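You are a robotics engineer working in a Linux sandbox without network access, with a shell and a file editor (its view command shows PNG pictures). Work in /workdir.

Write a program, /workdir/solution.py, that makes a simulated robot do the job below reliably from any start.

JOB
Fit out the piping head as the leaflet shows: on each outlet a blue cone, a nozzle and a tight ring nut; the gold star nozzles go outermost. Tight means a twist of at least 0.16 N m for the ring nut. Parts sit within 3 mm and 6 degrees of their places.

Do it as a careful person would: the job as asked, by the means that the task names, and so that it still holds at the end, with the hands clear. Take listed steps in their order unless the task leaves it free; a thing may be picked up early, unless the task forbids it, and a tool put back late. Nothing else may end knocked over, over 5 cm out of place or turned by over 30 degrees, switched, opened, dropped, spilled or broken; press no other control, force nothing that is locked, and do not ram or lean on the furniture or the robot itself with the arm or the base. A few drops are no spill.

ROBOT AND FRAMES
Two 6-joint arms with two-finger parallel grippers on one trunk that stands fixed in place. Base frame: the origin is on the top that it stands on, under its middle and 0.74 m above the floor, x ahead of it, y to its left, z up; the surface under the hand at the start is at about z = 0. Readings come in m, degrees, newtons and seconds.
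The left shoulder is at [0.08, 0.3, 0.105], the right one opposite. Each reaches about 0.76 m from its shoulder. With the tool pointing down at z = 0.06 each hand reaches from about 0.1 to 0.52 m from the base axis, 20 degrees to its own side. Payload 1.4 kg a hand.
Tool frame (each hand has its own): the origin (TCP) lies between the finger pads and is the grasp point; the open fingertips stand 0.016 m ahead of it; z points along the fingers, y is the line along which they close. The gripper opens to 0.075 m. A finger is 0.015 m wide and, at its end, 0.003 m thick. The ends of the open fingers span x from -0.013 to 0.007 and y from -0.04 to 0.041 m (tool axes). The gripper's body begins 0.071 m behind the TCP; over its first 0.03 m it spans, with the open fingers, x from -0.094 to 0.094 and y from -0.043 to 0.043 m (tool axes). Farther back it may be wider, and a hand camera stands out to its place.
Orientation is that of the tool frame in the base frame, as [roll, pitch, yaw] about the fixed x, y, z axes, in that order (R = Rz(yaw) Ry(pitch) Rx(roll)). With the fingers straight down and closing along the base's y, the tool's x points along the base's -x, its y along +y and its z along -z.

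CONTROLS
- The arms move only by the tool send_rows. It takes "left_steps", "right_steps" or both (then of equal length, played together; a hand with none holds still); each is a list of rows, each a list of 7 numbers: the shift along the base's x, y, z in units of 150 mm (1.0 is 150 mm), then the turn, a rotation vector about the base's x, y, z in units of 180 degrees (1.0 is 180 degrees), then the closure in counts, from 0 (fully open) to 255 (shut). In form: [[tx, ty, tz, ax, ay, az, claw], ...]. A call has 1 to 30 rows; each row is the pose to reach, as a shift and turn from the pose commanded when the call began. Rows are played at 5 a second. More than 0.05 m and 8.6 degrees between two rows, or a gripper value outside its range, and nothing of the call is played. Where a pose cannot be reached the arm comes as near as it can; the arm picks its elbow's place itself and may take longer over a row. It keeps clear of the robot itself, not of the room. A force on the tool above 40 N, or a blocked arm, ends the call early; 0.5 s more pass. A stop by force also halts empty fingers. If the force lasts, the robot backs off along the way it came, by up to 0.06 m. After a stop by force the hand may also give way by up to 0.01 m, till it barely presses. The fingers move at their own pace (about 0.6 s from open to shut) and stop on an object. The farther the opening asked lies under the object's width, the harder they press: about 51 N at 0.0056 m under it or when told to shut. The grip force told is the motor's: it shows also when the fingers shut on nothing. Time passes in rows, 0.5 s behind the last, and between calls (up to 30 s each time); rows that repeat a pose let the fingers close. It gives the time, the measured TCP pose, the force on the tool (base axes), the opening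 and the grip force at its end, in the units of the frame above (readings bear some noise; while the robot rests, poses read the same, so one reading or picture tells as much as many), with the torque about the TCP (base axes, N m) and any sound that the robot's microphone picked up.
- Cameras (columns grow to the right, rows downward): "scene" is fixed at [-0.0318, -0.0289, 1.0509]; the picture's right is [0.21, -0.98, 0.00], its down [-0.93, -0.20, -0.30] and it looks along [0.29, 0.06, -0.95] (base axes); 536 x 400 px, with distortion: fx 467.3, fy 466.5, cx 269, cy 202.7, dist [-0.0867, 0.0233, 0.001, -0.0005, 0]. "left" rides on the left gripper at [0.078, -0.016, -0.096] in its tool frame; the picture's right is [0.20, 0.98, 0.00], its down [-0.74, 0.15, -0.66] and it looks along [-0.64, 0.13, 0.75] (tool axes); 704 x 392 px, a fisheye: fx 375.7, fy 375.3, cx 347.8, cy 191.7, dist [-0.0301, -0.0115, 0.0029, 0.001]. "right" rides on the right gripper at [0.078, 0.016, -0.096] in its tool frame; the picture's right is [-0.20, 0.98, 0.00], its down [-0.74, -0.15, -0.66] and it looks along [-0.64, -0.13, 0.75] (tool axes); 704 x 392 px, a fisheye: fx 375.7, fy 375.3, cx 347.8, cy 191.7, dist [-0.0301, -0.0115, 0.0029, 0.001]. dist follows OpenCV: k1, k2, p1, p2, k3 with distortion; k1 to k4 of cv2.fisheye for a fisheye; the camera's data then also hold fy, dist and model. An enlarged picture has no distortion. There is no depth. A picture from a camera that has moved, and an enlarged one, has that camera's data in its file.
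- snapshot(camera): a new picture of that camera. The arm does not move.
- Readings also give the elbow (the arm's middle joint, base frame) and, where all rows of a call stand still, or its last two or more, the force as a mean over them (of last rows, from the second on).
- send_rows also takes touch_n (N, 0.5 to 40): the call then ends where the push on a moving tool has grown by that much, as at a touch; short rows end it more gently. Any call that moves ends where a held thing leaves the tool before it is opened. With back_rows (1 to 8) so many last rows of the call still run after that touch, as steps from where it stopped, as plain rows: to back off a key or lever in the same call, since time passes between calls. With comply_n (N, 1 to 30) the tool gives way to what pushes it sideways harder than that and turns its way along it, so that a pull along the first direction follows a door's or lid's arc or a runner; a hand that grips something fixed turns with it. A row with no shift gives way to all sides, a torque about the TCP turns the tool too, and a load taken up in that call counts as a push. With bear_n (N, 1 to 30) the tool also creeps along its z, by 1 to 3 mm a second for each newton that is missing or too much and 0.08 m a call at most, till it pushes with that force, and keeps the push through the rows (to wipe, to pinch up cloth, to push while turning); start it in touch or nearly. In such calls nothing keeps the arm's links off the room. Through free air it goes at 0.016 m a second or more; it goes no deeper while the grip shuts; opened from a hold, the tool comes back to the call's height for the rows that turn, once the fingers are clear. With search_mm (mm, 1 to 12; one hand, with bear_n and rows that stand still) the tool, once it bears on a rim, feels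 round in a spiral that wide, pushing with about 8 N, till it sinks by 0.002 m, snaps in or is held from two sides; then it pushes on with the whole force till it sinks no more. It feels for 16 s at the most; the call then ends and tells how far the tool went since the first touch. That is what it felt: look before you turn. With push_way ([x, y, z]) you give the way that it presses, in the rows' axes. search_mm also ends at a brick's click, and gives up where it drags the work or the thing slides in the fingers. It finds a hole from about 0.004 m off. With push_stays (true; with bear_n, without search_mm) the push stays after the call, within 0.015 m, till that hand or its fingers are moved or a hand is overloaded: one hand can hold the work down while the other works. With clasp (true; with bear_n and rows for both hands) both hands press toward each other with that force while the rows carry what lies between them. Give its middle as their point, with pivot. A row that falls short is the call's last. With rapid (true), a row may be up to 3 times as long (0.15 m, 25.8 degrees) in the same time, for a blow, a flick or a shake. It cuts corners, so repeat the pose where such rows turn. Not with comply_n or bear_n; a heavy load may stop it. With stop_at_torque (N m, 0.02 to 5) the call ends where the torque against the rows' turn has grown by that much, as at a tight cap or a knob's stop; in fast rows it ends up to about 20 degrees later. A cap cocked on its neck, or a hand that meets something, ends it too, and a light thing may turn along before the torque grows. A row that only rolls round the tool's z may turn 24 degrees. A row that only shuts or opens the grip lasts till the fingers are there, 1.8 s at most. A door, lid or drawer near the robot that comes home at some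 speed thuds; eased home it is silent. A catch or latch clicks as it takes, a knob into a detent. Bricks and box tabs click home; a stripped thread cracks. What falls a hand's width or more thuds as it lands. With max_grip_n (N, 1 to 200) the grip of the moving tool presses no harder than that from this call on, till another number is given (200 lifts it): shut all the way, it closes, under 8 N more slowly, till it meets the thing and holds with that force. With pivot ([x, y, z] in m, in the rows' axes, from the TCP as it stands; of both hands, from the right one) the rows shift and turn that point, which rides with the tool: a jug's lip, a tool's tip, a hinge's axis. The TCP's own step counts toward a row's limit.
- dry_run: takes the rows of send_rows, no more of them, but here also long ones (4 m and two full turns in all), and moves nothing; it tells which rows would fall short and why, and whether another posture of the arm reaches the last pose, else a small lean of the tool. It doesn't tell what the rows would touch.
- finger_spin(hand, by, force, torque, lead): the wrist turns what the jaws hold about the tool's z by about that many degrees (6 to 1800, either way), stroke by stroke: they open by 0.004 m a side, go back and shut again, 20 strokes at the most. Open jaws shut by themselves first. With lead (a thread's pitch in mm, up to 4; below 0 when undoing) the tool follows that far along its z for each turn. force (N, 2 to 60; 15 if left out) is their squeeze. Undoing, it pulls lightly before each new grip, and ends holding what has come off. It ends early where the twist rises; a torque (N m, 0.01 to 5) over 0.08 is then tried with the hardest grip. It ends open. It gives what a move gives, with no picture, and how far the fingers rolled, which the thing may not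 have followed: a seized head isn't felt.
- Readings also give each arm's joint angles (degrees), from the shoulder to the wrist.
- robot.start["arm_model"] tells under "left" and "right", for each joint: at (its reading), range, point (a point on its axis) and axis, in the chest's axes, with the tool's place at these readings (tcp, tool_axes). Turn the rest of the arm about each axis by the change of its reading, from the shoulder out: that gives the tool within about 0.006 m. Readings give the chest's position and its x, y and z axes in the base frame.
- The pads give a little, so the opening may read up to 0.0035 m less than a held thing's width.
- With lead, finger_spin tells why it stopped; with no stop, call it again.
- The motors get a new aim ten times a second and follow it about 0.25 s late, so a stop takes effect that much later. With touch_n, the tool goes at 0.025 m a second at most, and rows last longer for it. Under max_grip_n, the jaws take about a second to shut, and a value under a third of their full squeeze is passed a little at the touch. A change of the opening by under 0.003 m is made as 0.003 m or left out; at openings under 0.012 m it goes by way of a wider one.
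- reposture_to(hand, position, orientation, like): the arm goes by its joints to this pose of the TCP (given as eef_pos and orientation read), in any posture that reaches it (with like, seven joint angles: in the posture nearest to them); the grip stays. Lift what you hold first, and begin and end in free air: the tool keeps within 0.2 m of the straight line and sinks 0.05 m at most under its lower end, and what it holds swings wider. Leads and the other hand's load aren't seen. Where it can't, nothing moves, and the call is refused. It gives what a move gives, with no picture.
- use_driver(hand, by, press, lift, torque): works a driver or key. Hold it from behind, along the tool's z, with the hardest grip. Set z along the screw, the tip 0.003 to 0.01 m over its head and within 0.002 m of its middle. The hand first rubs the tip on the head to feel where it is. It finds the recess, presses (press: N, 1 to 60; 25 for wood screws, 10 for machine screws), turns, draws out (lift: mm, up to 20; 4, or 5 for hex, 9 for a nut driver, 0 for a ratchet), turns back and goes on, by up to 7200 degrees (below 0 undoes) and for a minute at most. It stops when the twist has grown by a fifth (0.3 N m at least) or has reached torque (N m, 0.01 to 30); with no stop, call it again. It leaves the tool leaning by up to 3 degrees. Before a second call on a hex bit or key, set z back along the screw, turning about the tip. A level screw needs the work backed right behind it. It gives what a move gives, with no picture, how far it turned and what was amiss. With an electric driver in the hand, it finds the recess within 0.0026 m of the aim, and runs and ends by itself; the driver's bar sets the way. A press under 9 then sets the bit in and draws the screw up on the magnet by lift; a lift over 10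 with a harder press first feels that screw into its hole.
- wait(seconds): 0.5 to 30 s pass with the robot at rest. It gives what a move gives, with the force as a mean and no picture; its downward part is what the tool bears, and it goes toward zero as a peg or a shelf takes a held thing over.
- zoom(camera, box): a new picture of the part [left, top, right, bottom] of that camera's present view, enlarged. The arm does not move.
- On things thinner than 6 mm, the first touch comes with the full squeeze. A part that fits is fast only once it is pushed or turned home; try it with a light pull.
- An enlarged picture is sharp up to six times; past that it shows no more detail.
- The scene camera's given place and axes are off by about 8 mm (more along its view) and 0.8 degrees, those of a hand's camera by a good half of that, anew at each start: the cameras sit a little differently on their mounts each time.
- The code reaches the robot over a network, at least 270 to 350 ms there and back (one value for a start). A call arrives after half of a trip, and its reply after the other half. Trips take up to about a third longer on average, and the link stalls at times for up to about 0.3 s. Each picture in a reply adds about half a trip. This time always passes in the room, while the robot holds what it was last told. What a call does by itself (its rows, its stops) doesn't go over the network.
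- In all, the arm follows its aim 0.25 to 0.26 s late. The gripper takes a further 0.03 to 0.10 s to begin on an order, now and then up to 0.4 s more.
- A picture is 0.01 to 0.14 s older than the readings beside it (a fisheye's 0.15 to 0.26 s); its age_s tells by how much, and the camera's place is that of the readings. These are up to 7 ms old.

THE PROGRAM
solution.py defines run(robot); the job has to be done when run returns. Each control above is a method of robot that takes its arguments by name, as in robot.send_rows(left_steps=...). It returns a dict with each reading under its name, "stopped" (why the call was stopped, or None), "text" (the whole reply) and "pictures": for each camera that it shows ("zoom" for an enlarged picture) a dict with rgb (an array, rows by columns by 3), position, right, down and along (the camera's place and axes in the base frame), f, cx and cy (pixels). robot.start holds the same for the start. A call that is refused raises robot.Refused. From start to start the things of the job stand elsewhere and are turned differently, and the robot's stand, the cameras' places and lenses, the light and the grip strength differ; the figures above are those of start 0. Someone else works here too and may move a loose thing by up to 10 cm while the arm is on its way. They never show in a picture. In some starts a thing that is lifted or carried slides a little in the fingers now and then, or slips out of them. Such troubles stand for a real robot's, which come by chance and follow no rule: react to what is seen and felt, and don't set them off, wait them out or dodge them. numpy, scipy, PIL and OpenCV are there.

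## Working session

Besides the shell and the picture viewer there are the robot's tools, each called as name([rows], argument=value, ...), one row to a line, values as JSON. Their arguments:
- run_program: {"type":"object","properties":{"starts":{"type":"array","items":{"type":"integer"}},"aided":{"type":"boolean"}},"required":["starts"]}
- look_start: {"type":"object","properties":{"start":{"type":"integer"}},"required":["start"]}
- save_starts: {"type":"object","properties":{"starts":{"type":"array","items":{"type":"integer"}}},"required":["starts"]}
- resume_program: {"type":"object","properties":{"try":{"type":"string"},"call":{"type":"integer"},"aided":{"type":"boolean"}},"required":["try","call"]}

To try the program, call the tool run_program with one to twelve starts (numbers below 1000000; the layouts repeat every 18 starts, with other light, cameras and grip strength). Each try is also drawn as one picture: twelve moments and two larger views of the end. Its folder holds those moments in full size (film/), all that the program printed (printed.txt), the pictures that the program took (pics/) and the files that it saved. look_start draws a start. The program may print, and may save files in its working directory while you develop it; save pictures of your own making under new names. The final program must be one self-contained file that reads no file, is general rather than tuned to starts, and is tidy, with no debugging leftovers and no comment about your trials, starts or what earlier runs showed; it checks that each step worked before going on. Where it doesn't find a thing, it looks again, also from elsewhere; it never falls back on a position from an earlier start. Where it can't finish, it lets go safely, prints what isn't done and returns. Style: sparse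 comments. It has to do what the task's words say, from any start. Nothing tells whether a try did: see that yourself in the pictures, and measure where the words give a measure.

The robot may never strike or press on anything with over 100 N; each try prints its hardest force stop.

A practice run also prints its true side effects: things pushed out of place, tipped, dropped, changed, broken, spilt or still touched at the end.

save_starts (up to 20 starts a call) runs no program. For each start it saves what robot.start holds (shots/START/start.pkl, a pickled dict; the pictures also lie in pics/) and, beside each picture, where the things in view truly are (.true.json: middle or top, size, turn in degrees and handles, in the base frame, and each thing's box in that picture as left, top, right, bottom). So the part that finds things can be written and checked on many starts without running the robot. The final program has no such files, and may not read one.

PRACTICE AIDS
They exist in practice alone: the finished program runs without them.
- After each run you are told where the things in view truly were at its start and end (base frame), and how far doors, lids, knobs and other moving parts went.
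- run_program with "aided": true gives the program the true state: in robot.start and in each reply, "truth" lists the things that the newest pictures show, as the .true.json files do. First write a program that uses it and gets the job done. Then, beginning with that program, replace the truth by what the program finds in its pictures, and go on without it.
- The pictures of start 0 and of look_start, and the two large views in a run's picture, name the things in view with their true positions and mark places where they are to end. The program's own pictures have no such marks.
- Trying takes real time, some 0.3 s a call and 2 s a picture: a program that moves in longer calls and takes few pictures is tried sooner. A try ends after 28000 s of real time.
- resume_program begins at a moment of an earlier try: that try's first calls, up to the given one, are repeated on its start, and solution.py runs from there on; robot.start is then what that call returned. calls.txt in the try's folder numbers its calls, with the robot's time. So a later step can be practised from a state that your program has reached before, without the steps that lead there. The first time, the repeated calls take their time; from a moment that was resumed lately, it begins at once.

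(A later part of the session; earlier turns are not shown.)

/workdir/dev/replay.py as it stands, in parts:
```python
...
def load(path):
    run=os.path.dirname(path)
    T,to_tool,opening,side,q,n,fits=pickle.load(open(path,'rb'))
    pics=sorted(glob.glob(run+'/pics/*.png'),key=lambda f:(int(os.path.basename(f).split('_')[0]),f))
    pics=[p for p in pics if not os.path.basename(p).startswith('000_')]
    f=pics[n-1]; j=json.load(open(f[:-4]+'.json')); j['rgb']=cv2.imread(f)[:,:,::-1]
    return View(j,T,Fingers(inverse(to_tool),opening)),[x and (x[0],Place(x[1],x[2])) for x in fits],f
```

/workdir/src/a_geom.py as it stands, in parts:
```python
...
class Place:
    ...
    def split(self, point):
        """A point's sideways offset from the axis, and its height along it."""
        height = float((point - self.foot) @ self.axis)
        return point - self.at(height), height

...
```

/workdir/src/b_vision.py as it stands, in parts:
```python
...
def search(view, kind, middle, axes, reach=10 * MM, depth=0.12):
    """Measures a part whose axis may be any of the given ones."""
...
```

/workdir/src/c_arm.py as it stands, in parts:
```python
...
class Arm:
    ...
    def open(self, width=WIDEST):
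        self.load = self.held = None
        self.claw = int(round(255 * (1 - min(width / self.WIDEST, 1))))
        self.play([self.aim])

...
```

```bash
cd /workdir && sed -n 1,201p src/a_geom.py | sed -n 85,201p; for s in 1009 1013 1015 1017 1020 1021 1024 1025 1028 1054; do echo == $s; grep -E "STEP plain.* (9|10|11)[0-9]\.|held thing|plan |  grip|DROP" runs/033_start$s/log.txt | awk '/STEP plain/{p=1} p{print}' | cut -c1-150 | head -0; done
```

```text
class Place:
    """Where a turned part is: the middle of its foot and the direction of its axis."""

    def __init__(self, foot, axis=UP):
        self.foot, self.axis = np.array(foot, float), unit(axis)

    def at(self, height):
        return self.foot + height * self.axis

    def moved(self, T):
        return Place(carry(T, self.foot), T[:3, :3] @ self.axis)

    def split(self, point):
        """A point's sideways offset from the axis, and its height along it."""
        height = float((point - self.foot) @ self.axis)
        return point - self.at(height), height

    def raised(self, height):
        return Place(self.at(height), self.axis)

    def frame(self, side):
        """A frame at the foot, with z along the axis and y as near as can be to the given direction."""
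        x = unit(cross(side, self.axis))
        return pose(np.array([x, cross(self.axis, x), self.axis]).T, self.foot)


def aligned(T, held, place):
    """The tool pose nearest to T that has the held part at this place."""
    R = swing(T[:3, :3] @ held.axis, place.axis) @ T[:3, :3]
    return pose(R, place.foot - R @ held.foot)


class Shape:
    """A turned part: its section as (radius, height, shows as an edge) in mm."""

    def __init__(self, section, limbs):
        table = np.array(section, float)
        self.r, self.z = table[:, 0] * MM, table[:, 1] * MM
        self.rims = np.flatnonzero(table[:, 2])
        self.limbs = limbs
        self.height, self.radius = self.z.max(), self.r.max()
        self.middle = (self.z.max() + self.z.min()) / 2

    def hides(self, place, eye, points):
        """Which of the points this part covers, seen from the eye."""
        B = np.array([*across(place.axis), place.axis])
        P, D = (points - place.foot) @ B.T, unit(eye - points) @ B.T
        hidden = np.zeros(len(P), bool)
        with np.errstate(all="ignore"):
            for r0, z0, r1, z1 in zip(self.r, self.z, self.r[1:], self.z[1:]):
                if abs(z1 - z0) < 1e-7:
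                    t = (z0 - P[:, 2]) / D[:, 2]
                    r = np.hypot(P[:, 0] + t * D[:, 0], P[:, 1] + t * D[:, 1])
                    hidden |= (t > 0.2 * MM) & (r > min(r0, r1)) & (r < max(r0, r1))
                    continue
                k = (r1 - r0) / (z1 - z0)
                r = r0 + k * (P[:, 2] - z0)
                a = D[:, 0] ** 2 + D[:, 1] ** 2 - (k * D[:, 2]) ** 2
                b = P[:, 0] * D[:, 0] + P[:, 1] * D[:, 1] - r * k * D[:, 2]
                root = np.sqrt(b * b - a * (P[:, 0] ** 2 + P[:, 1] ** 2 - r * r))
                for t in ((-b + root) / a, (-b - root) / a):
                    z = P[:, 2] + t * D[:, 2]
                    hidden |= (t > 0.2 * MM) & (z > min(z0, z1)) & (z < max(z0, z1))
        return hidden

    def edges(self, place, eye, spacing):
        """Points on the visible rims and outlines, and their tangents."""
        side, eye_z = place.split(eye)
        u = unit(side) if norm(side) > 1e-6 else across(place.axis)[0]
        v = cross(place.axis, u)
        points, tangents = [], []
        for i in self.rims:
            t = np.linspace(0, 2 * np.pi, max(8, int(2 * np.pi * self.r[i] / spacing)), endpoint=False)[:, None]
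            points.append(place.at(self.z[i]) + self.r[i] * (np.cos(t) * u + np.sin(t) * v))
            tangents.append(np.cos(t) * v - np.sin(t) * u)
        for i in self.limbs:
            dr, dz = self.r[i + 1] - self.r[i], self.z[i + 1] - self.z[i]
            c = (self.r[i] + dr / dz * (eye_z - self.z[i])) / max(norm(side), 1e-6)
            if abs(c) < 0.98:
                n = max(1, int(0.7 * abs(dz) / spacing))
                s = (np.arange(n)[:, None] + 0.5) / n
                for sign in (1, -1):
                    out = c * u + sign * np.sqrt(1 - c * c) * v
                    points.append(place.foot + (self.z[i] + s * dz) * place.axis + (self.r[i] + s * dr) * out)
                    tangents.append(np.tile(unit(dz * place.axis + dr * out), (n, 1)))
        points, tangents = np.vstack(points), np.vstack(tangents)
        seen = ~self.hides(place, eye, points)
        return points[seen], tangents[seen]

    def rest_height(self, tilt):
        """How high the middle stands over the ground at this tilt."""
        return -np.min((self.z - self.middle) * np.cos(tilt) - self.r * np.sin(tilt))


SHAPES = {
    "cone": Shape([(6.75, 0, 1), (7.8, 0, 1), (9, 2, 0), (9, 10, 0), (15, 10, 1), (15, 13, 1), (11.6, 13, 1),
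                   (9, 29, 1), (6.75, 29, 1), (6.75, 0, 0)], [1, 2, 4, 6]),
    "plain": Shape([(12.4, 0, 1), (15, 0, 1), (15, 1.5, 1), (13.05, 1.5, 1), (6, 45, 1), (5.3, 45, 1),
                    (12.4, 0, 0)], [3]),
    "star": Shape([(12.4, 0, 1), (15, 0, 1), (15, 1.5, 1), (13.05, 1.5, 1), (8.53, 33, 1), (7.3, 45, 0),
                   (0, 45, 0), (12.4, 0, 0)], [3]),
    "nut": Shape([(17.5, 0, 1), (21.8, 0, 1), (21.8, 14, 0), (22, 14, 1), (21, 18, 1), (13.76, 18, 1),
                  (13.76, 15.2, 1), (17.5, 15.2, 0), (17.5, 0, 0)], [1]),
    "outlet": Shape([(17, -13, 1), (17, -2, 0), (16.2, -1.9, 0), (16.2, 0, 1), (10.54, 0, 1), (10.54, -13, 0)], [0]),
    "holder": Shape([(13.5, 0, 1), (13.5, 10.5, 1), (10, 10.5, 1), (10, 0, 0)], [0]),
}
REST_TILTS = {"cone": (110, 55, 180), "plain": (101,), "star": (100,), "nut": (180, 25, 90)}
# The height of each part's foot over its outlet's top, once it is home.
SEAT = {"cone": -10 * MM, "plain": 3 * MM, "star": 3 * MM, "nut": -9 * MM}
THREAD_LENGTH, THREAD_PITCH = 6 * MM, 2 * MM
FULL_TURN = 2 * np.pi * THREAD_LENGTH / THREAD_PITCH
BOARD_TOP = 12 * MM
HEAD_RISE = 45 * MM
OUTLET_GAP = 70 * MM
TIP = 16 * MM
FINGERTIPS = np.array([[3.5, -39, 15], [3.5, 39, 15]]) * MM

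== 1009
== 1013
== 1015
== 1017
== 1020
== 1021
== 1024
== 1025
== 1028
== 1054
```

```bash
cd /workdir && python3 - <<'E'
import re,glob
for d in sorted(glob.glob('runs/033_start*')):
    L=open(d+'/log.txt').read().split('\n')
    for i,l in enumerate(L):
        m=re.search(r'STEP plain \[(.*?)\] ([\d.]+)',l)
        if m and float(m[2])>60:
            plan=None;res=None;see=[]
            for k in L[i+1:]:
                if 'STEP' in k: break
                if ' plan ' in k and res is None: plan=k.split('] ',1)[1][:62]
                if 'see plain' in k and res is None: see.append(k.split('see plain')[1][:40])
                if res is None and ('  grip' in k or 'SETBACK' in k): res=k[:110]
            print(d[-4:],m[1],plan,'|',see[-1:] ,'|',res)
E
```

```text
1009 340.2  20.8  17.5 plan right lean 72.0 pick 3.47 mount inf detour 8.65 [ 34.   4 | [' 0.71 1.0 0.59 [337.   19.9  21.8] [-0.2'] | [424 716s]   grip 0.66 0.96 change [0.2 2.  1.1] 1.49 w 21.1
1009 157.7 195.6  37.6 plan left lean -102.0 pick 0.15 mount inf detour 11.7 [-44.4 - | [' 0.73 1.0 0.7 [167.3 188.8  35.1] [ 9.6 '] | [445 773s] SETBACK a plain lies otherwise than it seemed
1013 305.1 -15.6  18.5 plan left lean 66.0 pick 1.85 mount inf detour 7.37 [-32.7  33 | [' 0.65 1.0 0.59 [299.  -17.4  23.1] [-0.5'] | [368 615s]   grip 0.56 0.96 change [-1.   0.6  1. ] 1.09 w 21.3
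1013  458.4 -185.5   17.6 plan right lean 108.0 pick 3.52 mount inf detour 10.85 [ 18.7  | [] | [427 729s] SETBACK a plain is not where it was seen
1013  432.  -486.1   13.6 plan right lean 108.0 pick 1.37 mount inf detour 10.85 [-27.7  | [] | [471 834s] SETBACK a plain is not where it was seen
1013  432.8 -486.2   17.4 plan right lean 108.0 pick 4.3 mount inf detour 10.85 [-27.2   | [] | [485 872s] SETBACK a plain is not where it was seen
1013  324.9 -134.    18.1 plan right lean -72.0 pick 1.97 mount inf detour 8.96 [ 32.6   | [' 0.77 1.0 0.69 [ 328.2 -132.8   23.5] [ '] | [575 1084s]   grip 0.76 0.69 change [ 0.9  0.6 -0.6] 0.31 w 23.7
1015  411.8 -124.5   18.1 plan right lean 108.0 pick 0.68 mount inf detour 11.36 [25.8 3 | [' 0.61 1.0 0.56 [ 409.8 -130.4   22.4] [ '] | [379 647s]   grip 0.56 0.91 change [-0.4 -2.3  0.3] 2.78 w 20.4
1015  381.  -226.    21.6 plan right lean -54.0 pick 1.91 mount 3.43 detour inf [ 28.7   | [' 0.8 1.0 0.76 [ 382.6 -227.7   22.9] [ 1'] | [412 702s]   grip 0.77 0.65 change [-0.3 -3.7  0.4] 1.96 w 22.5
1015 503.8 123.3  16.6 plan right lean 144.0 pick 10.13 mount inf detour 15.05 [ 36.8 | [] | [441 756s] SETBACK a plain is not where it was seen
1015 503.1 125.7  18.6 plan left lean 108.0 pick 1.43 mount inf detour 10.81 [-17.6   | [] | [472 839s] SETBACK a plain is not where it was seen
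1015 490.7 134.7  19.1 plan left lean -54.0 pick 3.46 mount inf detour 6.79 [-10.   3 | [] | [559 1061s] SETBACK a plain is not where it was seen
1015 487.5  44.1  16.7 plan right lean -60.0 pick 1.51 mount inf detour 7.46 [ 28.6   | [] | [574 1114s] SETBACK a plain is not where it was seen
1015 498.8 133.9  17.7 plan left lean -96.0 pick 2.0 mount inf detour 10.89 [-24.5  3 | [' 0.46 1.0 0.07 [500.7 136.   34.9] [ 1.9'] | [586 1155s] SETBACK a plain lies otherwise than it seemed
1015 500.7 136.   35.  plan right lean -48.0 pick 3.69 mount 2.75 detour 6.72 [51.6 5 | [] | [600 1193s] SETBACK a plain is not where it was seen
1015 496.3 137.6  18.1 plan left lean -96.0 pick 2.33 mount inf detour 10.89 [-25.6   | [' 0.62 0.95 0.05 [494.7 144.1  40.8] [-1.'] | [613 1236s] SETBACK a plain lies otherwise than it seemed
1015 494.7 144.1  40.8 plan left lean -54.0 pick 1.03 mount inf detour 6.79 [-26.7  1 | [' 0.58 1.0 0.06 [511.9 162.4  46.5] [17.2'] | [625 1264s] SETBACK a plain lies otherwise than it seemed
1015 511.9 162.4  46.5 plan right lean -54.0 pick 3.7 mount 3.43 detour 6.9 [ 40.   5 | [] | [639 1300s] SETBACK a plain is not where it was seen
1015 484.3  36.9  17.8 plan right lean -54.0 pick 4.66 mount 3.43 detour 6.9 [ 28.6   | [' 0.67 0.8 0.05 [477.6  40.8   4.5] [ -6.'] | [653 1348s] SETBACK a plain lies otherwise than it seemed
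1015 477.6  40.8   4.5 plan right lean -54.0 pick 5.23 mount 3.43 detour inf [45.8 39 | [] | [661 1364s] SETBACK a plain is not where it was seen
1015 390.7  23.   17.1 plan left lean 120.0 pick 2.03 mount inf detour 11.02 [-40.8   | [] | [747 1574s] SETBACK a plain is not where it was seen
1015 488.3  55.8  16.2 plan right lean 78.0 pick 3.23 mount inf detour 9.49 [ 26.6  5 | [] | [782 1674s] SETBACK a plain is not where it was seen
1015 525.4  93.   18.  plan left lean 120.0 pick 3.8 mount inf detour 11.02 [-25.3  5 | [] | None
1017 344.9 -37.3  18.3 plan right lean 102.0 pick 0.79 mount inf detour 11.23 [40.7 3 | [' 0.61 1.0 0.58 [344.3 -39.   24.3] [0.4 '] | [418 688s]   grip 0.55 0.97 change [-0.1  1.   0.8] 1.79 w 21.2
1017  219.3 -259.2   22.3 plan left lean -48.0 pick 2.09 mount 2.97 detour inf [-78.4  3 | [' 0.71 1.0 0.63 [ 222.2 -256.6   25.3] [0'] | [452 752s]   grip 0.6 0.75 change [ 0.4  0.3 -0.3] 0.14 w 22.9
1017  314.  -196.    18.5 plan right lean -102.0 pick 0.71 mount inf detour 10.98 [ 10.9 | [' 0.75 1.0 0.71 [ 317.4 -201.8   22.6] [ '] | [510 902s]   grip 0.76 0.87 change [ 1.9 -2.1 -0.4] 0.11 w 28.3
1017  223.5 -258.7   22.9 plan left lean -54.0 pick 1.73 mount 3.68 detour inf [-77.3  4 | [' 0.72 1.0 0.65 [ 222.6 -256.8   25.6] [-'] | [543 960s]   grip 0.66 0.72 change [ 0.8  0.4 -0.4] 1.8 w 22.7
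1020 327.   -6.7  19.3 plan left lean -54.0 pick 2.32 mount 4.73 detour 6.64 [-36.1   | [' 0.68 1.0 0.62 [328.1  -9.6  20.7] [ 0.7'] | [376 674s]   grip 0.55 0.71 change [-2.8  1.3  0.1] 0.76 w 22.0
1020 342.3 -85.7  17.  plan left lean -54.0 pick 4.4 mount 4.08 detour 6.79 [-42.3  4 | [' 0.69 1.0 0.64 [342.6 -87.2  22. ] [0.7 '] | [417 749s]   grip 0.63 0.71 change [-2.   0.3  1.4] 1.62 w 21.7
1021 388.6  18.7  17.7 plan left lean -54.0 pick 5.93 mount 3.44 detour 6.82 [-27.2   | [' 0.8 1.0 0.75 [383.9  13.4  25.1] [-0.  '] | [392 690s] SETBACK the left arm stopped: stopped in row 2 (left hand): the held thing left the tool; the comma
1021 363.1  47.6  17.3 plan left lean -96.0 pick 1.19 mount inf detour 10.69 [-34.8   | [' 0.76 1.0 0.72 [363.7  58.5  23.5] [ 1.4'] | [421 748s]   grip 0.78 0.67 change [-1.9  0.1  0.8] 0.98 w 23.2
1021 355.5 414.1  24.1 plan left lean -54.0 pick 1.73 mount 3.44 detour inf [ 17.3 -1 | [' 0.77 1.0 0.68 [354.8 413.9  25.2] [ 0.1'] | [450 796s] SETBACK the left arm stopped: stopped in row 2 (left hand): the held thing left the tool; the comma
1021 383.6  12.5  18.3 plan left lean 66.0 pick 3.06 mount inf detour 7.55 [-23.1  45 | [' 0.65 1.0 0.6 [383.2   9.5  21.8] [ 0.4 '] | [581 1090s]   grip 0.6 0.96 change [-0.2 -0.2 -0.7] 0.48 w 22.0
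1024 375.4 -92.8  17.6 plan right lean 102.0 pick 0.6 mount inf detour 11.16 [33.3 34 | [' 0.66 1.0 0.62 [372.7 -98.5  22.4] [-0.4'] | [364 603s]   grip 0.6 0.96 change [0.4 0.2 0.6] 0.82 w 21.4
1024 346.5 -19.2  23.2 plan right lean -54.0 pick 2.1 mount 3.41 detour inf [ 31.9  3 | [' 0.78 1.0 0.75 [348.6 -18.3  22.3] [ 1.5'] | [394 655s]   grip 0.75 0.7 change [ 0.9 -0.1 -1. ] 2.84 w 22.9
1024 408.5 -38.7  18.1 plan right lean 108.0 pick 0.8 mount inf detour 11.36 [35.7 40 | [' 0.62 1.0 0.57 [406.9 -39.1  21.8] [-0.6'] | [432 728s]   grip 0.58 0.97 change [-0.2 -1.  -0.7] 0.46 w 21.7
1024  427.3 -335.9   20.9 plan right lean -54.0 pick 2.9 mount 3.41 detour 6.62 [ 10.4   | [' 0.79 1.0 0.76 [ 427.4 -334.4   20.8] [0'] | [464 795s]   grip 0.69 0.7 change [0.2 0.6 1.1] 0.29 w 22.3
1025  296.5 -158.1   18.4 plan right lean 102.0 pick 0.62 mount inf detour 10.69 [ 25.6  | [' 0.67 1.0 0.63 [ 293.8 -154.1   22.6] [-'] | [381 648s]   grip 0.57 0.97 change [-0.2  0.6  0.4] 0.97 w 21.6
1025 274.2 -48.4  23.7 plan left lean -54.0 pick 1.83 mount 3.43 detour inf [-49.7  1 | [' 0.76 1.0 0.73 [275.6 -46.8  24.1] [1.  '] | [413 708s]   grip 0.65 0.71 change [-0.3 -1.1 -1. ] 0.22 w 22.4
1025  314.3 -216.3   19.5 plan right lean 102.0 pick 0.58 mount inf detour 11.43 [ 16.1  | [' 0.68 1.0 0.66 [ 311.9 -214.    23.1] [ '] | [457 788s]   grip 0.6 0.97 change [0.9 0.2 0.4] 0.91 w 21.6
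1025  330.5 -187.6   23.3 plan left lean -54.0 pick 1.9 mount 4.1 detour 7.25 [-54.9  38 | [' 0.71 1.0 0.64 [ 333.9 -185.4   23.4] [2'] | [493 860s]   grip 0.66 0.71 change [ 0.9 -1.  -0.2] 0.89 w 22.1
1028 276.2  17.9  18.8 plan left lean -60.0 pick 1.71 mount inf detour 7.59 [-40.2  1 | [' 0.8 1.0 0.75 [268.7  15.7  24.6] [-0.2 '] | [367 616s] SETBACK the left arm stopped: stopped in row 2 (left hand): the held thing left the tool; the comma
1028 273.4  12.9  18.8 plan left lean -54.0 pick 5.58 mount 3.43 detour 6.86 [-38.6   | [' 0.79 1.0 0.76 [264.2  10.2  25.1] [-0.6'] | [390 671s]   grip 0.78 0.67 change [ 1.6 -0.1  1.1] 0.72 w 22.4
1028 193.5 108.6  17.8 plan right lean -60.0 pick 4.15 mount inf detour 7.77 [ 57.5   | [' 0.72 1.0 0.66 [190.9 113.7  29.8] [2.7 '] | [425 767s]   grip 0.59 0.67 change [ 2.1 -0.1 -2.2] 2.72 w 23.7
1054 328.6   1.5  17.2 plan left lean -54.0 pick 4.47 mount 4.36 detour 6.7 [-31.4  3 | [' 0.72 1.0 0.68 [316.2  -3.9  24.1] [-12.'] | [338 543s] SETBACK a plain lies otherwise than it seemed
1054 316.2  -3.9  24.1 plan left lean -54.0 pick 4.48 mount 4.36 detour 6.7 [-33.6  3 | [' 0.71 1.0 0.66 [315.1  -3.2  23.6] [-0.6'] | [361 584s]   grip 0.68 0.71 change [ 2.8 -0.1 -2.3] 0.95 w 23.5
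1054 343.  281.8  18.5 plan left lean 72.0 pick 2.46 mount inf detour 8.53 [ 15.9  29 | [] | [391 648s] SETBACK a plain is not where it was seen
1054 328.4 411.8  17.2 plan left lean 54.0 pick 6.05 mount 3.29 detour 6.49 [ 48.4  3 | [] | [414 702s] SETBACK a plain is not where it was seen
1054 275.   20.4  18.5 plan right lean -60.0 pick 1.39 mount inf detour 7.05 [ 49.7   | [' 0.8 1.0 0.75 [265.8  23.9  27.6] [-1.4 '] | [481 850s] SETBACK the right arm stopped: stopped in row 2 (right hand): the held thing left the tool; the com
1054 266.5  26.4  18.1 plan right lean 66.0 pick 1.95 mount inf detour 8.34 [ 42.1  1 | [' 0.66 1.0 0.57 [270.2  25.9  24.5] [ 1.3'] | [506 912s]   grip 0.63 0.96 change [0.9 1.4 0.2] 0.88 w 21.8
```

```bash
cd /workdir && python3 - <<'E'
import pickle,numpy as np
np.set_printoptions(precision=1,suppress=True,linewidth=200)
for s,c in ((1021,392),(1021,450),(1028,367),(1054,481),(1028,386),(1054,357)):
    R=pickle.load(open(f'runs/033_start{s}/rec.pkl','rb'))
    print(s)
    for r in R:
        if c-3<=r[0]<=c+1: print('  ',r[0],r[1],np.degrees(r[3]),r[4],round(r[6]*1000,1))
E
sed -n 338,420p runs/033_start1021/log.txt | grep -v route | cut -c1-170 | head -50
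```

```text
1021
   389 left [-27.5  39.3  65.3  85.3  49.9 112.8] [-3.9, 1.1, -0.2] 41.6
   390 left [-27.6  39.3  65.3  84.5  50.  112.9] [-1.6, -0.7, -1.0] 41.6
   391 left [-27.6  39.2  65.4  84.3  50.1 113.3] [0.7, 0.1, 0.6] 24.0
   392 left [-27.3  37.1  65.4  86.1  50.2 112.5] [0.0, -0.5, -0.2] 0.0
   393 left [-27.3  37.1  65.3  86.2  50.2 112.6] [0.0, -0.4, -0.2] 0.0
1021
   447 left [ 17.5 -12.6 133.9  16.6  -9.3  -8.8] [1.7, 2.7, -2.3] 41.8
   448 left [ 17.3 -12.6 133.8  16.6  -9.4  -8.9] [-0.5, 2.3, -1.0] 41.8
   449 left [ 17.3 -12.8 133.7  16.1  -9.3  -9. ] [-2.4, -0.3, -0.2] 20.4
   450 left [ 17.2 -15.6 131.4  20.9  -9.4  -9. ] [-0.5, 0.7, 0.5] 0.0
   451 left [ 17.2 -15.5 131.4  20.8  -9.4  -9.1] [0.4, 0.7, 0.0] 0.0
1028
   364 left [-41.1  18.3  92.3  62.7  41.3  84.6] [-0.9, 0.9, 1.6] 42.4
   365 left [-41.3  18.7  92.3  63.2  41.4  84.6] [-2.6, 2.6, -0.9] 42.4
   366 left [-41.3  18.7  92.3  63.2  41.3  84.1] [-2.1, 2.4, 1.2] 22.6
   367 left [-41.2  18.   89.8  66.5  41.2  84. ] [0.3, 0.1, -2.2] 7.8
   368 left [-41.2  18.2  89.8  66.4  41.2  84.2] [0.6, -0.2, -0.6] 0.0
1054
   478 right [ 49.8  16.8  94.1  48.  -37.6 -64.4] [2.2, 1.0, 0.5] 42.0
   479 right [ 49.8  16.8  94.3  47.8 -37.7 -64.4] [-1.0, -2.8, 0.3] 42.0
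   480 right [ 50.   16.8  94.1  48.  -37.6 -64.4] [-1.1, -2.9, 0.7] 22.4
   481 right [ 49.8  15.6  91.5  51.7 -37.6 -64.6] [0.1, 0.2, 1.4] 0.0
   482 left [69.9 -0.8 84.5 74.8  1.3 -0.4] [-0.6, 0.1, 0.4] 75.0
1028
   384 left [-39.7  27.8  79.9  82.6  46.1 107.1] [-1.6, 2.2, 0.6] 42.6
   385 left [-39.8  27.9  81.6  79.9  46.1 106.4] [2.1, -0.8, 1.9] 42.6
   386 left [-39.9  27.9  82.   79.3  46.1 105.9] [1.6, -0.9, 1.5] 22.4
   387 left [-39.8  27.3  80.2  82.1  46.1 106.1] [-0.9, -0.2, -4.1] 22.4
1054
   354 left [-33.7  36.6  68.8  89.   45.3 107.2] [-2.7, 1.3, 1.7] 42.0
   355 left [-33.7  36.6  68.7  89.2  45.8 107.7] [-2.3, 0.6, 0.1] 42.0
   356 left [-33.6  37.4  68.5  89.4  46.  108.4] [-3.6, 0.4, 1.0] 42.0
   357 left [-33.5  37.4  68.5  89.3  46.2 108.4] [-3.3, 0.8, 0.6] 23.5
   358 left [-33.6  37.4  65.6  92.9  46.3 109. ] [-4.6, 2.1, -1.6] 23.5
[450 796s]   !! stopped in row 2 (left hand): the held thing left the tool; the commanded pose is now the measured one ['stopped in row 2 (left hand): the held thing left
[450 796s] SETBACK the left arm stopped: stopped in row 2 (left hand): the held thing left the tool; the commanded pose is now the measured one
[561 1046s] STEP plain [383.6  12.5  18.3] 102.56 to 2
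[561 1046s] plan left lean 66.0 pick 3.06 mount inf detour 7.55 [-23.1  45.3  64.3  77.9  38.7 -65.1]
[567 1070s]   see plain 0.66 1.0 0.58 [382.6  10.4  22.2] [-1.1 -2.1  3.9] [ 38.9  40.2 -12.5]
[568 1074s]   servo [7.6 2.8] [-1.6 -2.2 -0.7] [-0.4  0.5 -0.8  0.7 -0.2  0.2] [0.6 1.3 1.2 1.7 1.1 1.2 0.5 1.1 0.8 2.  1.  0.9]
[569 1075s]   servo [6.9 0.8] [-0.2 -0.2  0.8] [-0.1  0.6 -1.2  1.3 -0.2  0.5] [0.6 1.3 1.2 1.8 1.1 1.2 0.5 1.1 0.8 2.  1.  0.9]
[570 1075s]   see plain 0.65 1.0 0.6 [383.2   9.5  21.8] [ 0.4 -1.1 -0.3] [ 38.9  40.1 -12.5]
[572 1078s]   servo [6.9 3.9] [-0.1  0.3 -0.4] [ 0.  -0.7  1.2 -1.2 -0.  -0.6] [0.6 1.3 1.2 1.8 1.1 1.1 0.5 1.1 1.  2.  1.1 0.9]
[576 1082s]   servo [6.8 4.7 1.7 1.7] [-0.4 -0.2  2.1] [-0.  -0.7  0.6 -0.4 -0.  -0.4] [0.5 1.3 1.2 1.5 1.1 1.1 0.5 1.3 1.  1.8 1.1 1. ]
[578 1087s]   servo [10.] [-2.8  1.9 -8. ] [ 0.1  0.8  0.7 -0.2 -0.  -0.2] [0.5 1.6 1.2 1.5 1.1 1.2 0.5 1.3 1.  1.6 1.1 1. ]
[579 1088s]   servo [15.3] [-2.8  0.4 -5.6] [-0.  -0.1  1.6 -1.2  0.1 -0.8] [0.5 1.8 1.2 1.5 1.1 1.1 0.5 1.3 1.  1.5 1.1 1. ]
[580 1090s]   servo [13.7] [ 0.1 -0.6 -1.9] [-0.1  0.4 -0.2 -0.   0.1  0.1] [0.5 1.9 1.1 1.5 1.1 1.1 0.5 1.3 1.  1.5 1.1 0.9]
[581 1090s]   grip 0.6 0.96 change [-0.2 -0.2 -0.7] 0.48 w 22.0
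[585 1102s]   grip 0.61 0.97 change [ 0.2  0.  -0.3] 0.17 w 22.0
[586 1104s]   servo [9.4 1.3] [-0.8  0.9 -0.4] [-0.  -0.1 -0.1  0.6  0.1  0.1] [0.5 1.9 1.1 1.8 1.1 1.1 0.5 1.4 1.1 1.5 1.1 0.9]
[587 1106s]   servo [9.7 1.7] [ 0.4 -1.1  1.5] [-0.1  0.2 -1.4  1.9 -0.3 -0.1] [0.5 1.9 1.1 1.7 1.1 1.1 0.5 1.4 1.1 1.5 1.1 0.9]
[591 1112s]   servo [9.9] [ 0.4 -1.4  0.5] [ 0.  -0.2  1.4 -2.9  0.1  0.1] [0.5 1.9 1.1 1.7 1.1 1.1 0.5 1.4 1.1 1.7 1.1 0.9]
[592 1114s]   servo [10.] [ 1.1 -4.6  7.8] [-0.  -0.3 -0.2 -1.1  0.1  0. ] [0.5 1.8 1.  1.7 1.1 1.1 0.5 1.4 1.1 2.  1.1 0.9]
[593 1115s]   servo [6.8] [-0.3  0.7 -2.3] [ 0.  -0.3  1.6 -2.2  0.2  0.1] [0.5 1.9 1.  1.7 1.1 1.1 0.5 1.4 1.1 1.9 1.1 1. ]
[594 1115s]   see plain 0.67 0.5 0.65 [ 236.2 -166.8   42.2] [-2.8  2.9 -3. ] [ 1.4 -0.1 57.3]
[594 1115s]   moved plain [-2.8  2.9 -3. ]
[594 1115s] STEP plain [ 236.2 -166.8   42.2] 1.38 to 2
[594 1115s] plan right lean 12.0 pick 0.18 mount 0.29 detour inf [ 36.2  -9.4 116.1  65.8  -0.    5.6]
[602 1137s]   see plain 0.8 1.0 0.74 [ 235.3 -167.5   34.9] [-0.9 -0.7 -7.3] [ 0.  -0.4 57.3]
[604 1141s]   servo [8.4 3.8] [-0.4  1.8  0.8] [ 0.4  0.5 -0.6  0.5  0.1  0.6] [0.5 1.  1.  1.8 1.3 1.4 0.2 1.3 1.4 1.9 1.2 1.2]
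[606 1143s]   servo [9.7 3.6] [0.7 1.1 1.9] [ 0.2 -0.5 -0.  -0.1  0.2  0.2] [0.6 0.7 1.  1.9 1.3 1.4 0.2 1.3 1.4 1.9 1.2 1.2]
[608 1146s]   servo [10.   3.3  1.6] [-1.2  1.  -0.7] [ 0.5 -0.2  0.4 -0.3  0.3  0.4] [0.7 0.8 1.  2.  1.3 1.4 0.2 1.4 1.2 1.9 1.2 1.2]
[609 1146s]   see plain 0.82 1.0 0.76 [ 235.8 -166.6   36.4] [ 0.7  0.5 -1.6] [-0.1 -0.4 57.3]
[610 1148s]   servo [5.8 0.9] [ 0.1  0.7 -0.7] [ 0.3  0.1  0.1 -0.3  0.3  0.1] [0.8 0.8 1.  1.9 1.3 1.4 0.2 1.4 1.2 1.9 1.2 1.2]
[614 1152s]   servo [5.4 1.6 1.5 1.5] [-1.9  0.9  0.5] [ 0.7 -0.3  0.2  0.1  0.4  0.5] [0.8 0.8 1.  2.  1.3 1.4 0.2 1.3 1.1 1.7 1.2 1.2]
[616 1156s]   servo [9.9] [0.2 1.1 1.9] [ 0.2 -0.1 -0.3  0.3  0.  -0.1] [0.8 0.8 0.9 2.  1.3 1.4 0.2 1.3 1.1 1.6 1.2 1.2]
[617 1158s]   servo [8.6] [-1.1 -1.4 -1.5] [-0.  -0.   0.3 -0.   0.1 -0. ] [0.7 0.8 1.  2.  1.3 1.4 0.2 1.3 1.1 1.6 1.2 1.2]
[618 1159s]   servo [10.9] [-1.   1.3 -0.2] [ 0.4  0.   0.  -0.   0.   0.2] [0.7 0.8 1.1 2.  1.3 1.4 0.2 1.3 1.1 1.6 1.2 1.2]
[619 1159s]   grip 0.83 0.88 change [0.  1.8 0.2] 0.48 w 21.2
[623 1167s]   grip 0.8 0.88 change [-0.  -0.   0.1] 0.1 w 21.2
[623 1167s]   under 0.73 0.57 [0.1 0.  0.1]
[623 1167s]   outlet cone 0.8 1.0 [274.  38.  61.] [ 1.1 -0.1 -0.1] [ 0.6 -0.2 57.3]
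```

```bash
cd /workdir && cat src/d_world.py | sed -n 1,260p
```

```text
# ---------------------------------------------------------------- what is where

# Each thing's bulk as cylinders: radius, bottom and top in mm.
BULK = {"cone": ((9, 0, 10), (15, 10, 13), (11.5, 13, 29)), "nut": ((22, 0, 18),),
        "plain": ((15, 0, 2), (12.5, 2, 18), (10, 18, 32), (8, 32, 45)),
        "star": ((15, 0, 2), (12.5, 2, 18), (10.5, 18, 32), (8.5, 32, 45)),
        "outlet": ((17, -13, 0),), "holder": ((13.5, 0, 11),)}
BOARD_SIZE = np.array([0.30, 0.78])
STOCK = {"cone": 4, "star": 2, "plain": 2, "nut": 4, "holder": 4}
NOZZLES = ("star", "plain", "plain", "star")


def outside(excess):
    """The distance to a box, from how far a point lies beyond each pair of its faces."""
    return norm(np.maximum(excess, 0), axis=-1) + np.minimum(excess.max(-1), 0)


def from_segment(points, a, b):
    t = np.clip(((points - a) * (b - a)).sum(-1) / ((b - a) ** 2).sum(-1), 0, 1)
    return norm(points - a - t[..., None] * (b - a), axis=-1)


def from_part(points, kind, place):
    height = (points - place.foot) @ place.axis
    out = norm(points - place.foot - height[..., None] * place.axis, axis=-1)
    return np.min([outside(np.stack([out - r * MM, np.maximum(low * MM - height, height - high * MM)], axis=-1))
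                   for r, low, high in BULK[kind]], axis=0)


class Sighting:
    """A fit, kept in the camera's frame so that it can be placed anew as the arm's model improves."""

    def __init__(self, fit):
        self.arm, self.q = fit.view.source
        self.kind, self.local, self.quality, self.pixels = fit.kind, fit.local, fit.quality, fit.pixels
        self.middle = fit.local.at(SHAPES[fit.kind].middle)
        distance, doubt = norm(self.middle), 1 / fit.share ** 2
        sideways = 0.6 * MM + doubt * 0.3 * distance / fit.view.focal[0]
        depth = 0.6 * MM + doubt * distance * (0.002 + 8 / fit.pixels ** 2)
        sight = unit(self.middle)
        self.whiten = np.array([*across(sight), sight]) / np.array([[sideways], [sideways], [depth]])
        self.tilt = (0.4 + doubt * 900 / fit.pixels ** 2) * DEG

    @property
    def place(self):
        return self.local.moved(self.arm.camera(self.q))


class Thing:
    def __init__(self, kind, place, sightings=()):
        self.kind, self.place, self.sightings = kind, place, list(sightings)
        self.tries = 0

    @property
    def middle(self):
        return self.place.at(SHAPES[self.kind].middle)

    @property
    def evidence(self):
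        return sum(s.quality - 0.35 for s in self.sightings)


class Outlet(Thing):
    def __init__(self, nozzle):
        super().__init__("outlet", None)
        self.wanted, self.filled = ("cone", nozzle, "nut"), 0
        self.nut, self.turned, self.visits = None, 0.0, 0
        self.restarted = self.tight = False

    @property
    def next(self):
        return (*self.wanted, None)[self.filled]

    def stack(self):
        """The parts on the outlet, each at its seat."""
        return [(kind, self.place.raised(SEAT[kind])) for kind in self.wanted[:self.filled]]


class World:
    """The things on the bench. Each sighting of them also serves to find the errors of the arms."""

    def __init__(self, arms):
        self.arms = arms
        self.things, self.outlets, self.records = [], [], []
        self.tips, self.misses = {}, []
        self.board = self.head = None

    def loose(self, kind):
        """The things of a kind that are neither fitted nor given up, the surest first."""
        return sorted((t for t in self.things if t.kind == kind and t.tries < 10), key=lambda t: -t.evidence)

    def ground(self, point):
        """The height of the table or the board under a point; NaN near the board's edge."""
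        beyond = outside(np.abs(carry(inverse(self.board), point)[:2]) - BOARD_SIZE / 2)
        return BOARD_TOP * (beyond < 0) if abs(beyond) > 10 * MM else np.nan

    def footing(self, thing):
        """The height of the ground on which a thing stands upright; NaN if that is in doubt."""
        if thing.kind == "outlet" or thing.place.axis[2] < 0.97:
            return np.nan
        if self.board is None:
            return np.nan if thing.kind == "cone" else BOARD_TOP
        ground = self.ground(thing.place.foot)
        return ground if abs(thing.place.foot[2] - ground) < 7 * MM else np.nan

    def calibrate(self):
        records = self.records + [t for t in self.things + self.outlets if t.sightings]
        seen = [s for t in records for s in t.sightings]
        if not seen:
            return
        owner = np.repeat(np.arange(len(records)), [len(t.sightings) for t in records])
        q, middles, axes, whiten, tilts = (np.array(column) for column in zip(
            *[(s.q, s.middle, s.local.axis, s.whiten, s.tilt) for s in seen]))
        by_arm = [np.array([s.arm is arm for s in seen]) for arm in self.arms]
        heights = np.array([self.footing(t) + SHAPES[t.kind].middle for t in records])
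        standing, heights = np.isfinite(heights), np.nan_to_num(heights)
        trust = [np.ones(len(seen)), np.ones(len(seen)), standing * 1.0]

        def total(values):
            sums = np.zeros((len(records),) + values.shape[1:])
            np.add.at(sums, owner, values)
            return sums

        def misfit(x):
            biases = x.reshape(2, -1) * Arm.SPREAD
            T = np.zeros((len(seen), 4, 4))
            for arm, bias, its in zip(self.arms, biases, by_arm):
                T[its] = arm.camera(q[its], bias)
            R = T[:, :3, :3]
            points = np.einsum("nij,nj->ni", R, middles) + T[:, :3, 3]
            directions = np.einsum("nij,nj->ni", R, axes)
            W = whiten @ R.transpose(0, 2, 1)
            weight = trust[0][:, None, None] * W.transpose(0, 2, 1) @ W
            level = trust[2] / (0.7 * MM) ** 2
            centres = np.linalg.solve(total(weight) + level[:, None, None] * np.outer(UP, UP),
                                      total(weight @ points[..., None]) + np.outer(level * heights, UP)[..., None])
            centres = centres[..., 0]
            mean_axes = unit(total(directions * (trust[1] / tilts ** 2)[:, None]))
            expected = np.where(standing[:, None], UP, mean_axes)
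            groups = [np.einsum("nij,nj->ni", W, points - centres[owner]),
                      (directions - expected[owner]) / tilts[:, None],
                      (standing * (centres[:, 2] - heights))[:, None] / (0.7 * MM)]
            tips = [(unit(carry(inverse(arm.camera_mount(bias)), FINGERTIPS)) - self.tips[arm]).ravel() / 0.001
                    for arm, bias in zip(self.arms, biases) if arm in self.tips]
            flat = np.concatenate([x, *tips, *((g * np.sqrt(w)[:, None]).ravel() for g, w in zip(groups, trust))])
            return flat, groups, centres, expected

        x = np.concatenate([arm.bias / Arm.SPREAD for arm in self.arms])
        for width in (8, 4, 2.5, 2.5):
            for _ in range(3):
                trust = [1 / (1 + (g ** 2).sum(1) / width ** 2) for g in misfit(x)[1]]
                trust[2] *= standing
            r = misfit(x)[0]
            J = np.array([(misfit(x + 1e-3 * e)[0] - r) / 1e-3 for e in np.eye(len(x))]).T
            x = x - np.linalg.solve(J.T @ J, J.T @ r)
        for arm, bias in zip(self.arms, x.reshape(2, -1) * Arm.SPREAD):
            arm.bias = bias
        for thing, centre, axis in zip(records, *misfit(x)[2:]):
            thing.place = Place(centre - SHAPES[thing.kind].middle * axis, axis)
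        if self.outlets:
            feet = np.array([o.place.foot for o in self.outlets])
            along = unit(feet[-1] - feet[0])
            side = unit(cross(sum(o.place.axis * sum(s.tilt ** -2 for s in o.sightings) for o in self.outlets), along))
            self.head = pose(np.array([along, side, cross(along, side)]).T, feet.mean(0))

    def assign(self, sighting, things, within):
        """The thing that a sighting shows, if any. Its depth counts less than its direction."""
        to_camera = inverse(sighting.arm.camera(sighting.q))
        sight = unit(sighting.middle)

        def gap(thing):
            offset = carry(to_camera, thing.middle) - sighting.middle
            return norm(offset - 0.6 * (offset @ sight) * sight)

        return min((t for t in things if t.kind == sighting.kind and gap(t) < within), key=gap, default=None)

    def group(self, sightings, within):
        things = []
        for s in sorted(sightings, key=lambda s: -s.pixels * s.quality):
            thing = self.assign(s, [t for t in things if all(o.q is not s.q for o in t.sightings)], within)
            if thing:
                thing.sightings.append(s)
            else:
                things.append(Thing(s.kind, s.place, [s]))
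        return things

    def match_arms(self, sightings):
        """Turns the models of the arms about their feet, to where they agree best on what both have seen."""
        turns = np.arange(-6, 6.1, 0.5) * DEG
        kinds, points = [], []
        for arm in self.arms:
            own = [s for s in sightings if s.arm is arm]
            middles = np.reshape([carry(arm.camera(s.q), s.middle) for s in own], (-1, 3))
            kinds.append(np.array([s.kind for s in own], str))
            points.append(arm.base + (middles - arm.base) @ about(2, -turns))
        gaps = norm(points[0][:, None, :, None] - points[1][:, None], axis=-1)
        agreement = np.exp(-0.5 * (gaps / (8 * MM)) ** 2) * (kinds[0][:, None] == kinds[1])
        score = agreement.max(-1, initial=0).sum(-1) - np.add.outer(turns ** 2, turns ** 2) / (6 * DEG) ** 2
        for arm, best in zip(self.arms, np.unravel_index(score.argmax(), score.shape)):
            arm.bias[0] += turns[best]

    def sort_out(self, sightings):
        """Makes things of the sightings of a survey; tells how many of them both arms have seen."""
        for gates in ((12, 20), (28, 14)):
            self.match_arms(sightings)
            for within in gates:
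                self.things = self.group(sightings, within * MM)
                self.calibrate()
        self.things = [t for t in self.things if -8 * MM < t.middle[2] < 75 * MM]
        return sum(len({s.arm for s in t.sightings}) > 1 for t in self.things)

    def take_in(self, fits):
        """Adds the parts that were not known to be there."""
        for fit in fits:
            known = self.things + [Thing(*part) for o in self.outlets for part in o.stack()]
            missed = sum(kind == fit.kind and norm(place - fit.middle) < 12 * MM for kind, place in self.misses)
            surplus = sum(thing.kind == fit.kind for thing in known) >= STOCK[fit.kind]
            sure = fit.quality > max(0.38 + 0.05 * missed * (missed > 1), 0.58 * surplus)
            steep = unit(fit.middle - fit.view.eye)[2] < -0.55
            gap = self.from_things(fit.middle[None])[0]
            free = min(fit.middle[2], self.from_stands(fit.middle)) > 3 * MM and (fit.kind == "nut" or gap > 0)
            borne = min(fit.middle[2] - BOARD_TOP, gap) < 38 * MM
            if sure and steep and free and borne and not self.assign(Sighting(fit), known, 14 * MM):
                dbg("  new", fit.kind, fit.middle / MM, fit.place.axis, fit.quality)  #dbg
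                self.things.append(Thing(fit.kind, fit.place, [Sighting(fit)]))

    def adopt(self, part):
        """Tells whether a part sits on an outlet that is due for it, and notes it there if so."""
        reach = 5 * MM + THREAD_LENGTH * (part.kind == "nut")
        for outlet in self.outlets:
            side, height = Place(outlet.place.foot, self.head[:3, 2]).split(part.place.foot)
            if norm(side) < 20 * MM: dbg("  seated", side / MM, (height - SEAT[part.kind]) / MM, angle(part.place.axis, self.head[:3, 2]) / DEG)  #dbg
            seated = norm(side) < 6 * MM and -6 * MM < height - SEAT[part.kind] < reach
            if outlet.next == part.kind and seated and angle(part.place.axis, self.head[:3, 2]) < 5 * DEG:
                self.remove(part)
                outlet.filled += 1
                return True
        return False

    def forget(self, thing):
        """Gives up what is known of a thing, so that it is sought anew."""
        self.remove(thing)
        self.misses.append((thing.kind, thing.middle))

    def remove(self, thing):
        self.displace(thing, thing.place)
        self.things.remove(thing)

    def displace(self, thing, place):
        """Notes that a thing is no longer where it was seen."""
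        if thing.sightings:
            self.records.append(Thing(thing.kind, thing.place, thing.sightings))
        thing.place, thing.sightings = place, []

    def observe(self, thing, fit):
        """Takes in a close look; gives the thing's place as seen from the hand's present posture."""
        if norm(fit.middle - thing.middle) > 9 * MM or angle(fit.place.axis, thing.place.axis) > 9 * DEG:
            dbg("  moved", thing.kind, (fit.middle - thing.middle) / MM)  #dbg
            self.displace(thing, fit.place)
```

```bash
cd /workdir && python3 - <<'E'
import re,glob,collections,numpy as np
D=collections.defaultdict(list)
for d in sorted(glob.glob('runs/033_start*')):
    for l in open(d+'/log.txt'):
        m=re.search(r'\[(\d+) .*see (\w+) ([\d.]+) ([\d.]+) ([\d.]+)',l)
        if m: D[m[2]].append((float(m[5]),float(m[3]),float(m[4]),d[-4:],m[1]))
for k,v in D.items():
    print(k,len(v)); print('   ',sorted(v)[:10])
E
grep -E "new|STEP|SETBACK|DROP" runs/033_start1021/log.txt | cut -c1-130 | tail -22; grep -A30 -i "truly\|end" runs/033_start1021/*.txt | grep -i nozzle | head
```

```text
cone 120
    [(0.63, 0.74, 1.0, '1017', '188'), (0.69, 0.75, 1.0, '1009', '167'), (0.69, 0.77, 1.0, '1020', '51'), (0.69, 0.77, 1.0, '1021', '161'), (0.69, 0.81, 1.0, '1020', '126'), (0.7, 0.76, 1.0, '1020', '164'), (0.7, 0.76, 1.0, '1020', '191'), (0.7, 0.78, 1.0, '1021', '84'), (0.7, 0.81, 1.0, '1020', '123'), (0.71, 0.75, 1.0, '1020', '161')]
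star 62
    [(0.5, 0.56, 1.0, '1020', '283'), (0.53, 0.57, 1.0, '1020', '250'), (0.53, 0.61, 1.0, '1054', '332'), (0.53, 0.65, 1.0, '1028', '318'), (0.55, 0.57, 1.0, '1020', '247'), (0.55, 0.58, 1.0, '1009', '371'), (0.57, 0.62, 1.0, '1013', '315'), (0.57, 0.62, 1.0, '1017', '371'), (0.57, 0.63, 1.0, '1017', '351'), (0.57, 0.64, 1.0, '1009', '374')]
plain 159
    [(0.05, 0.62, 0.95, '1015', '613'), (0.05, 0.67, 0.8, '1015', '653'), (0.06, 0.58, 1.0, '1015', '625'), (0.07, 0.43, 1.0, '1009', '437'), (0.07, 0.46, 1.0, '1015', '586'), (0.51, 0.57, 1.0, '1017', '564'), (0.54, 0.6, 1.0, '1017', '408'), (0.54, 0.67, 1.0, '1009', '412'), (0.54, 0.67, 1.0, '1024', '502'), (0.56, 0.61, 1.0, '1015', '364')]
nut 6
    [(0.49, 0.54, 1.0, '1021', '777'), (0.53, 0.6, 1.0, '1021', '883'), (0.54, 0.57, 1.0, '1021', '771'), (0.55, 0.58, 1.0, '1021', '656'), (0.56, 0.6, 1.0, '1021', '887'), (0.57, 0.6, 1.0, '1021', '651')]
[161 258s] STEP cone [ 184.2 -104.8   14.6] 0.0 to 2
[204 325s] STEP plain [391.5 -89.6  34.8] 0.0 to 2
[228 361s] DROP at [357.2 -21.7 142.8]
[230 368s] SETBACK practice drop
[258 442s]   new plain [388.   18.4  17.1] [ 0.7  0.7 -0.2] 0.73
[258 442s] STEP plain [438.8 273.4  34.4] 0.0 to 1
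[277 484s] DROP at [334.5 115.  144.7]
[279 492s] SETBACK practice drop
[288 512s]   new plain [362.9  47.3  16.9] [-0.7 -0.6 -0.2] 0.71
[288 512s] STEP star [488.9 282.9  34.2] 0.73 to 0
[329 574s] STEP star [487.4 -60.5  32.8] 3.63 to 3
[373 645s] STEP plain [388.6  18.7  17.7] 100.61 to 2
[392 690s] SETBACK the left arm stopped: stopped in row 2 (left hand): the held thing left the tool; the commanded pose is now the
[402 708s]   new plain [383.5  12.2  18.1] [ 0.7  0.7 -0.2] 0.7
[402 708s] STEP plain [363.1  47.6  17.3] 100.63 to 1
[434 771s] STEP plain [355.5 414.1  24.1] 101.54 to 1
[450 796s] SETBACK the left arm stopped: stopped in row 2 (left hand): the held thing left the tool; the commanded pose is now the
[561 1046s] STEP plain [383.6  12.5  18.3] 102.56 to 2
[594 1115s] STEP plain [ 236.2 -166.8   42.2] 1.38 to 2
[644 1193s] STEP nut [357.1 117.1  21.1] 0.0 to 2
[765 1406s] STEP nut [471.1 373.1  20.8] 0.0 to 0
[876 1595s] STEP nut [ 375.2 -306.2   20.3] 0.0 to 3
```

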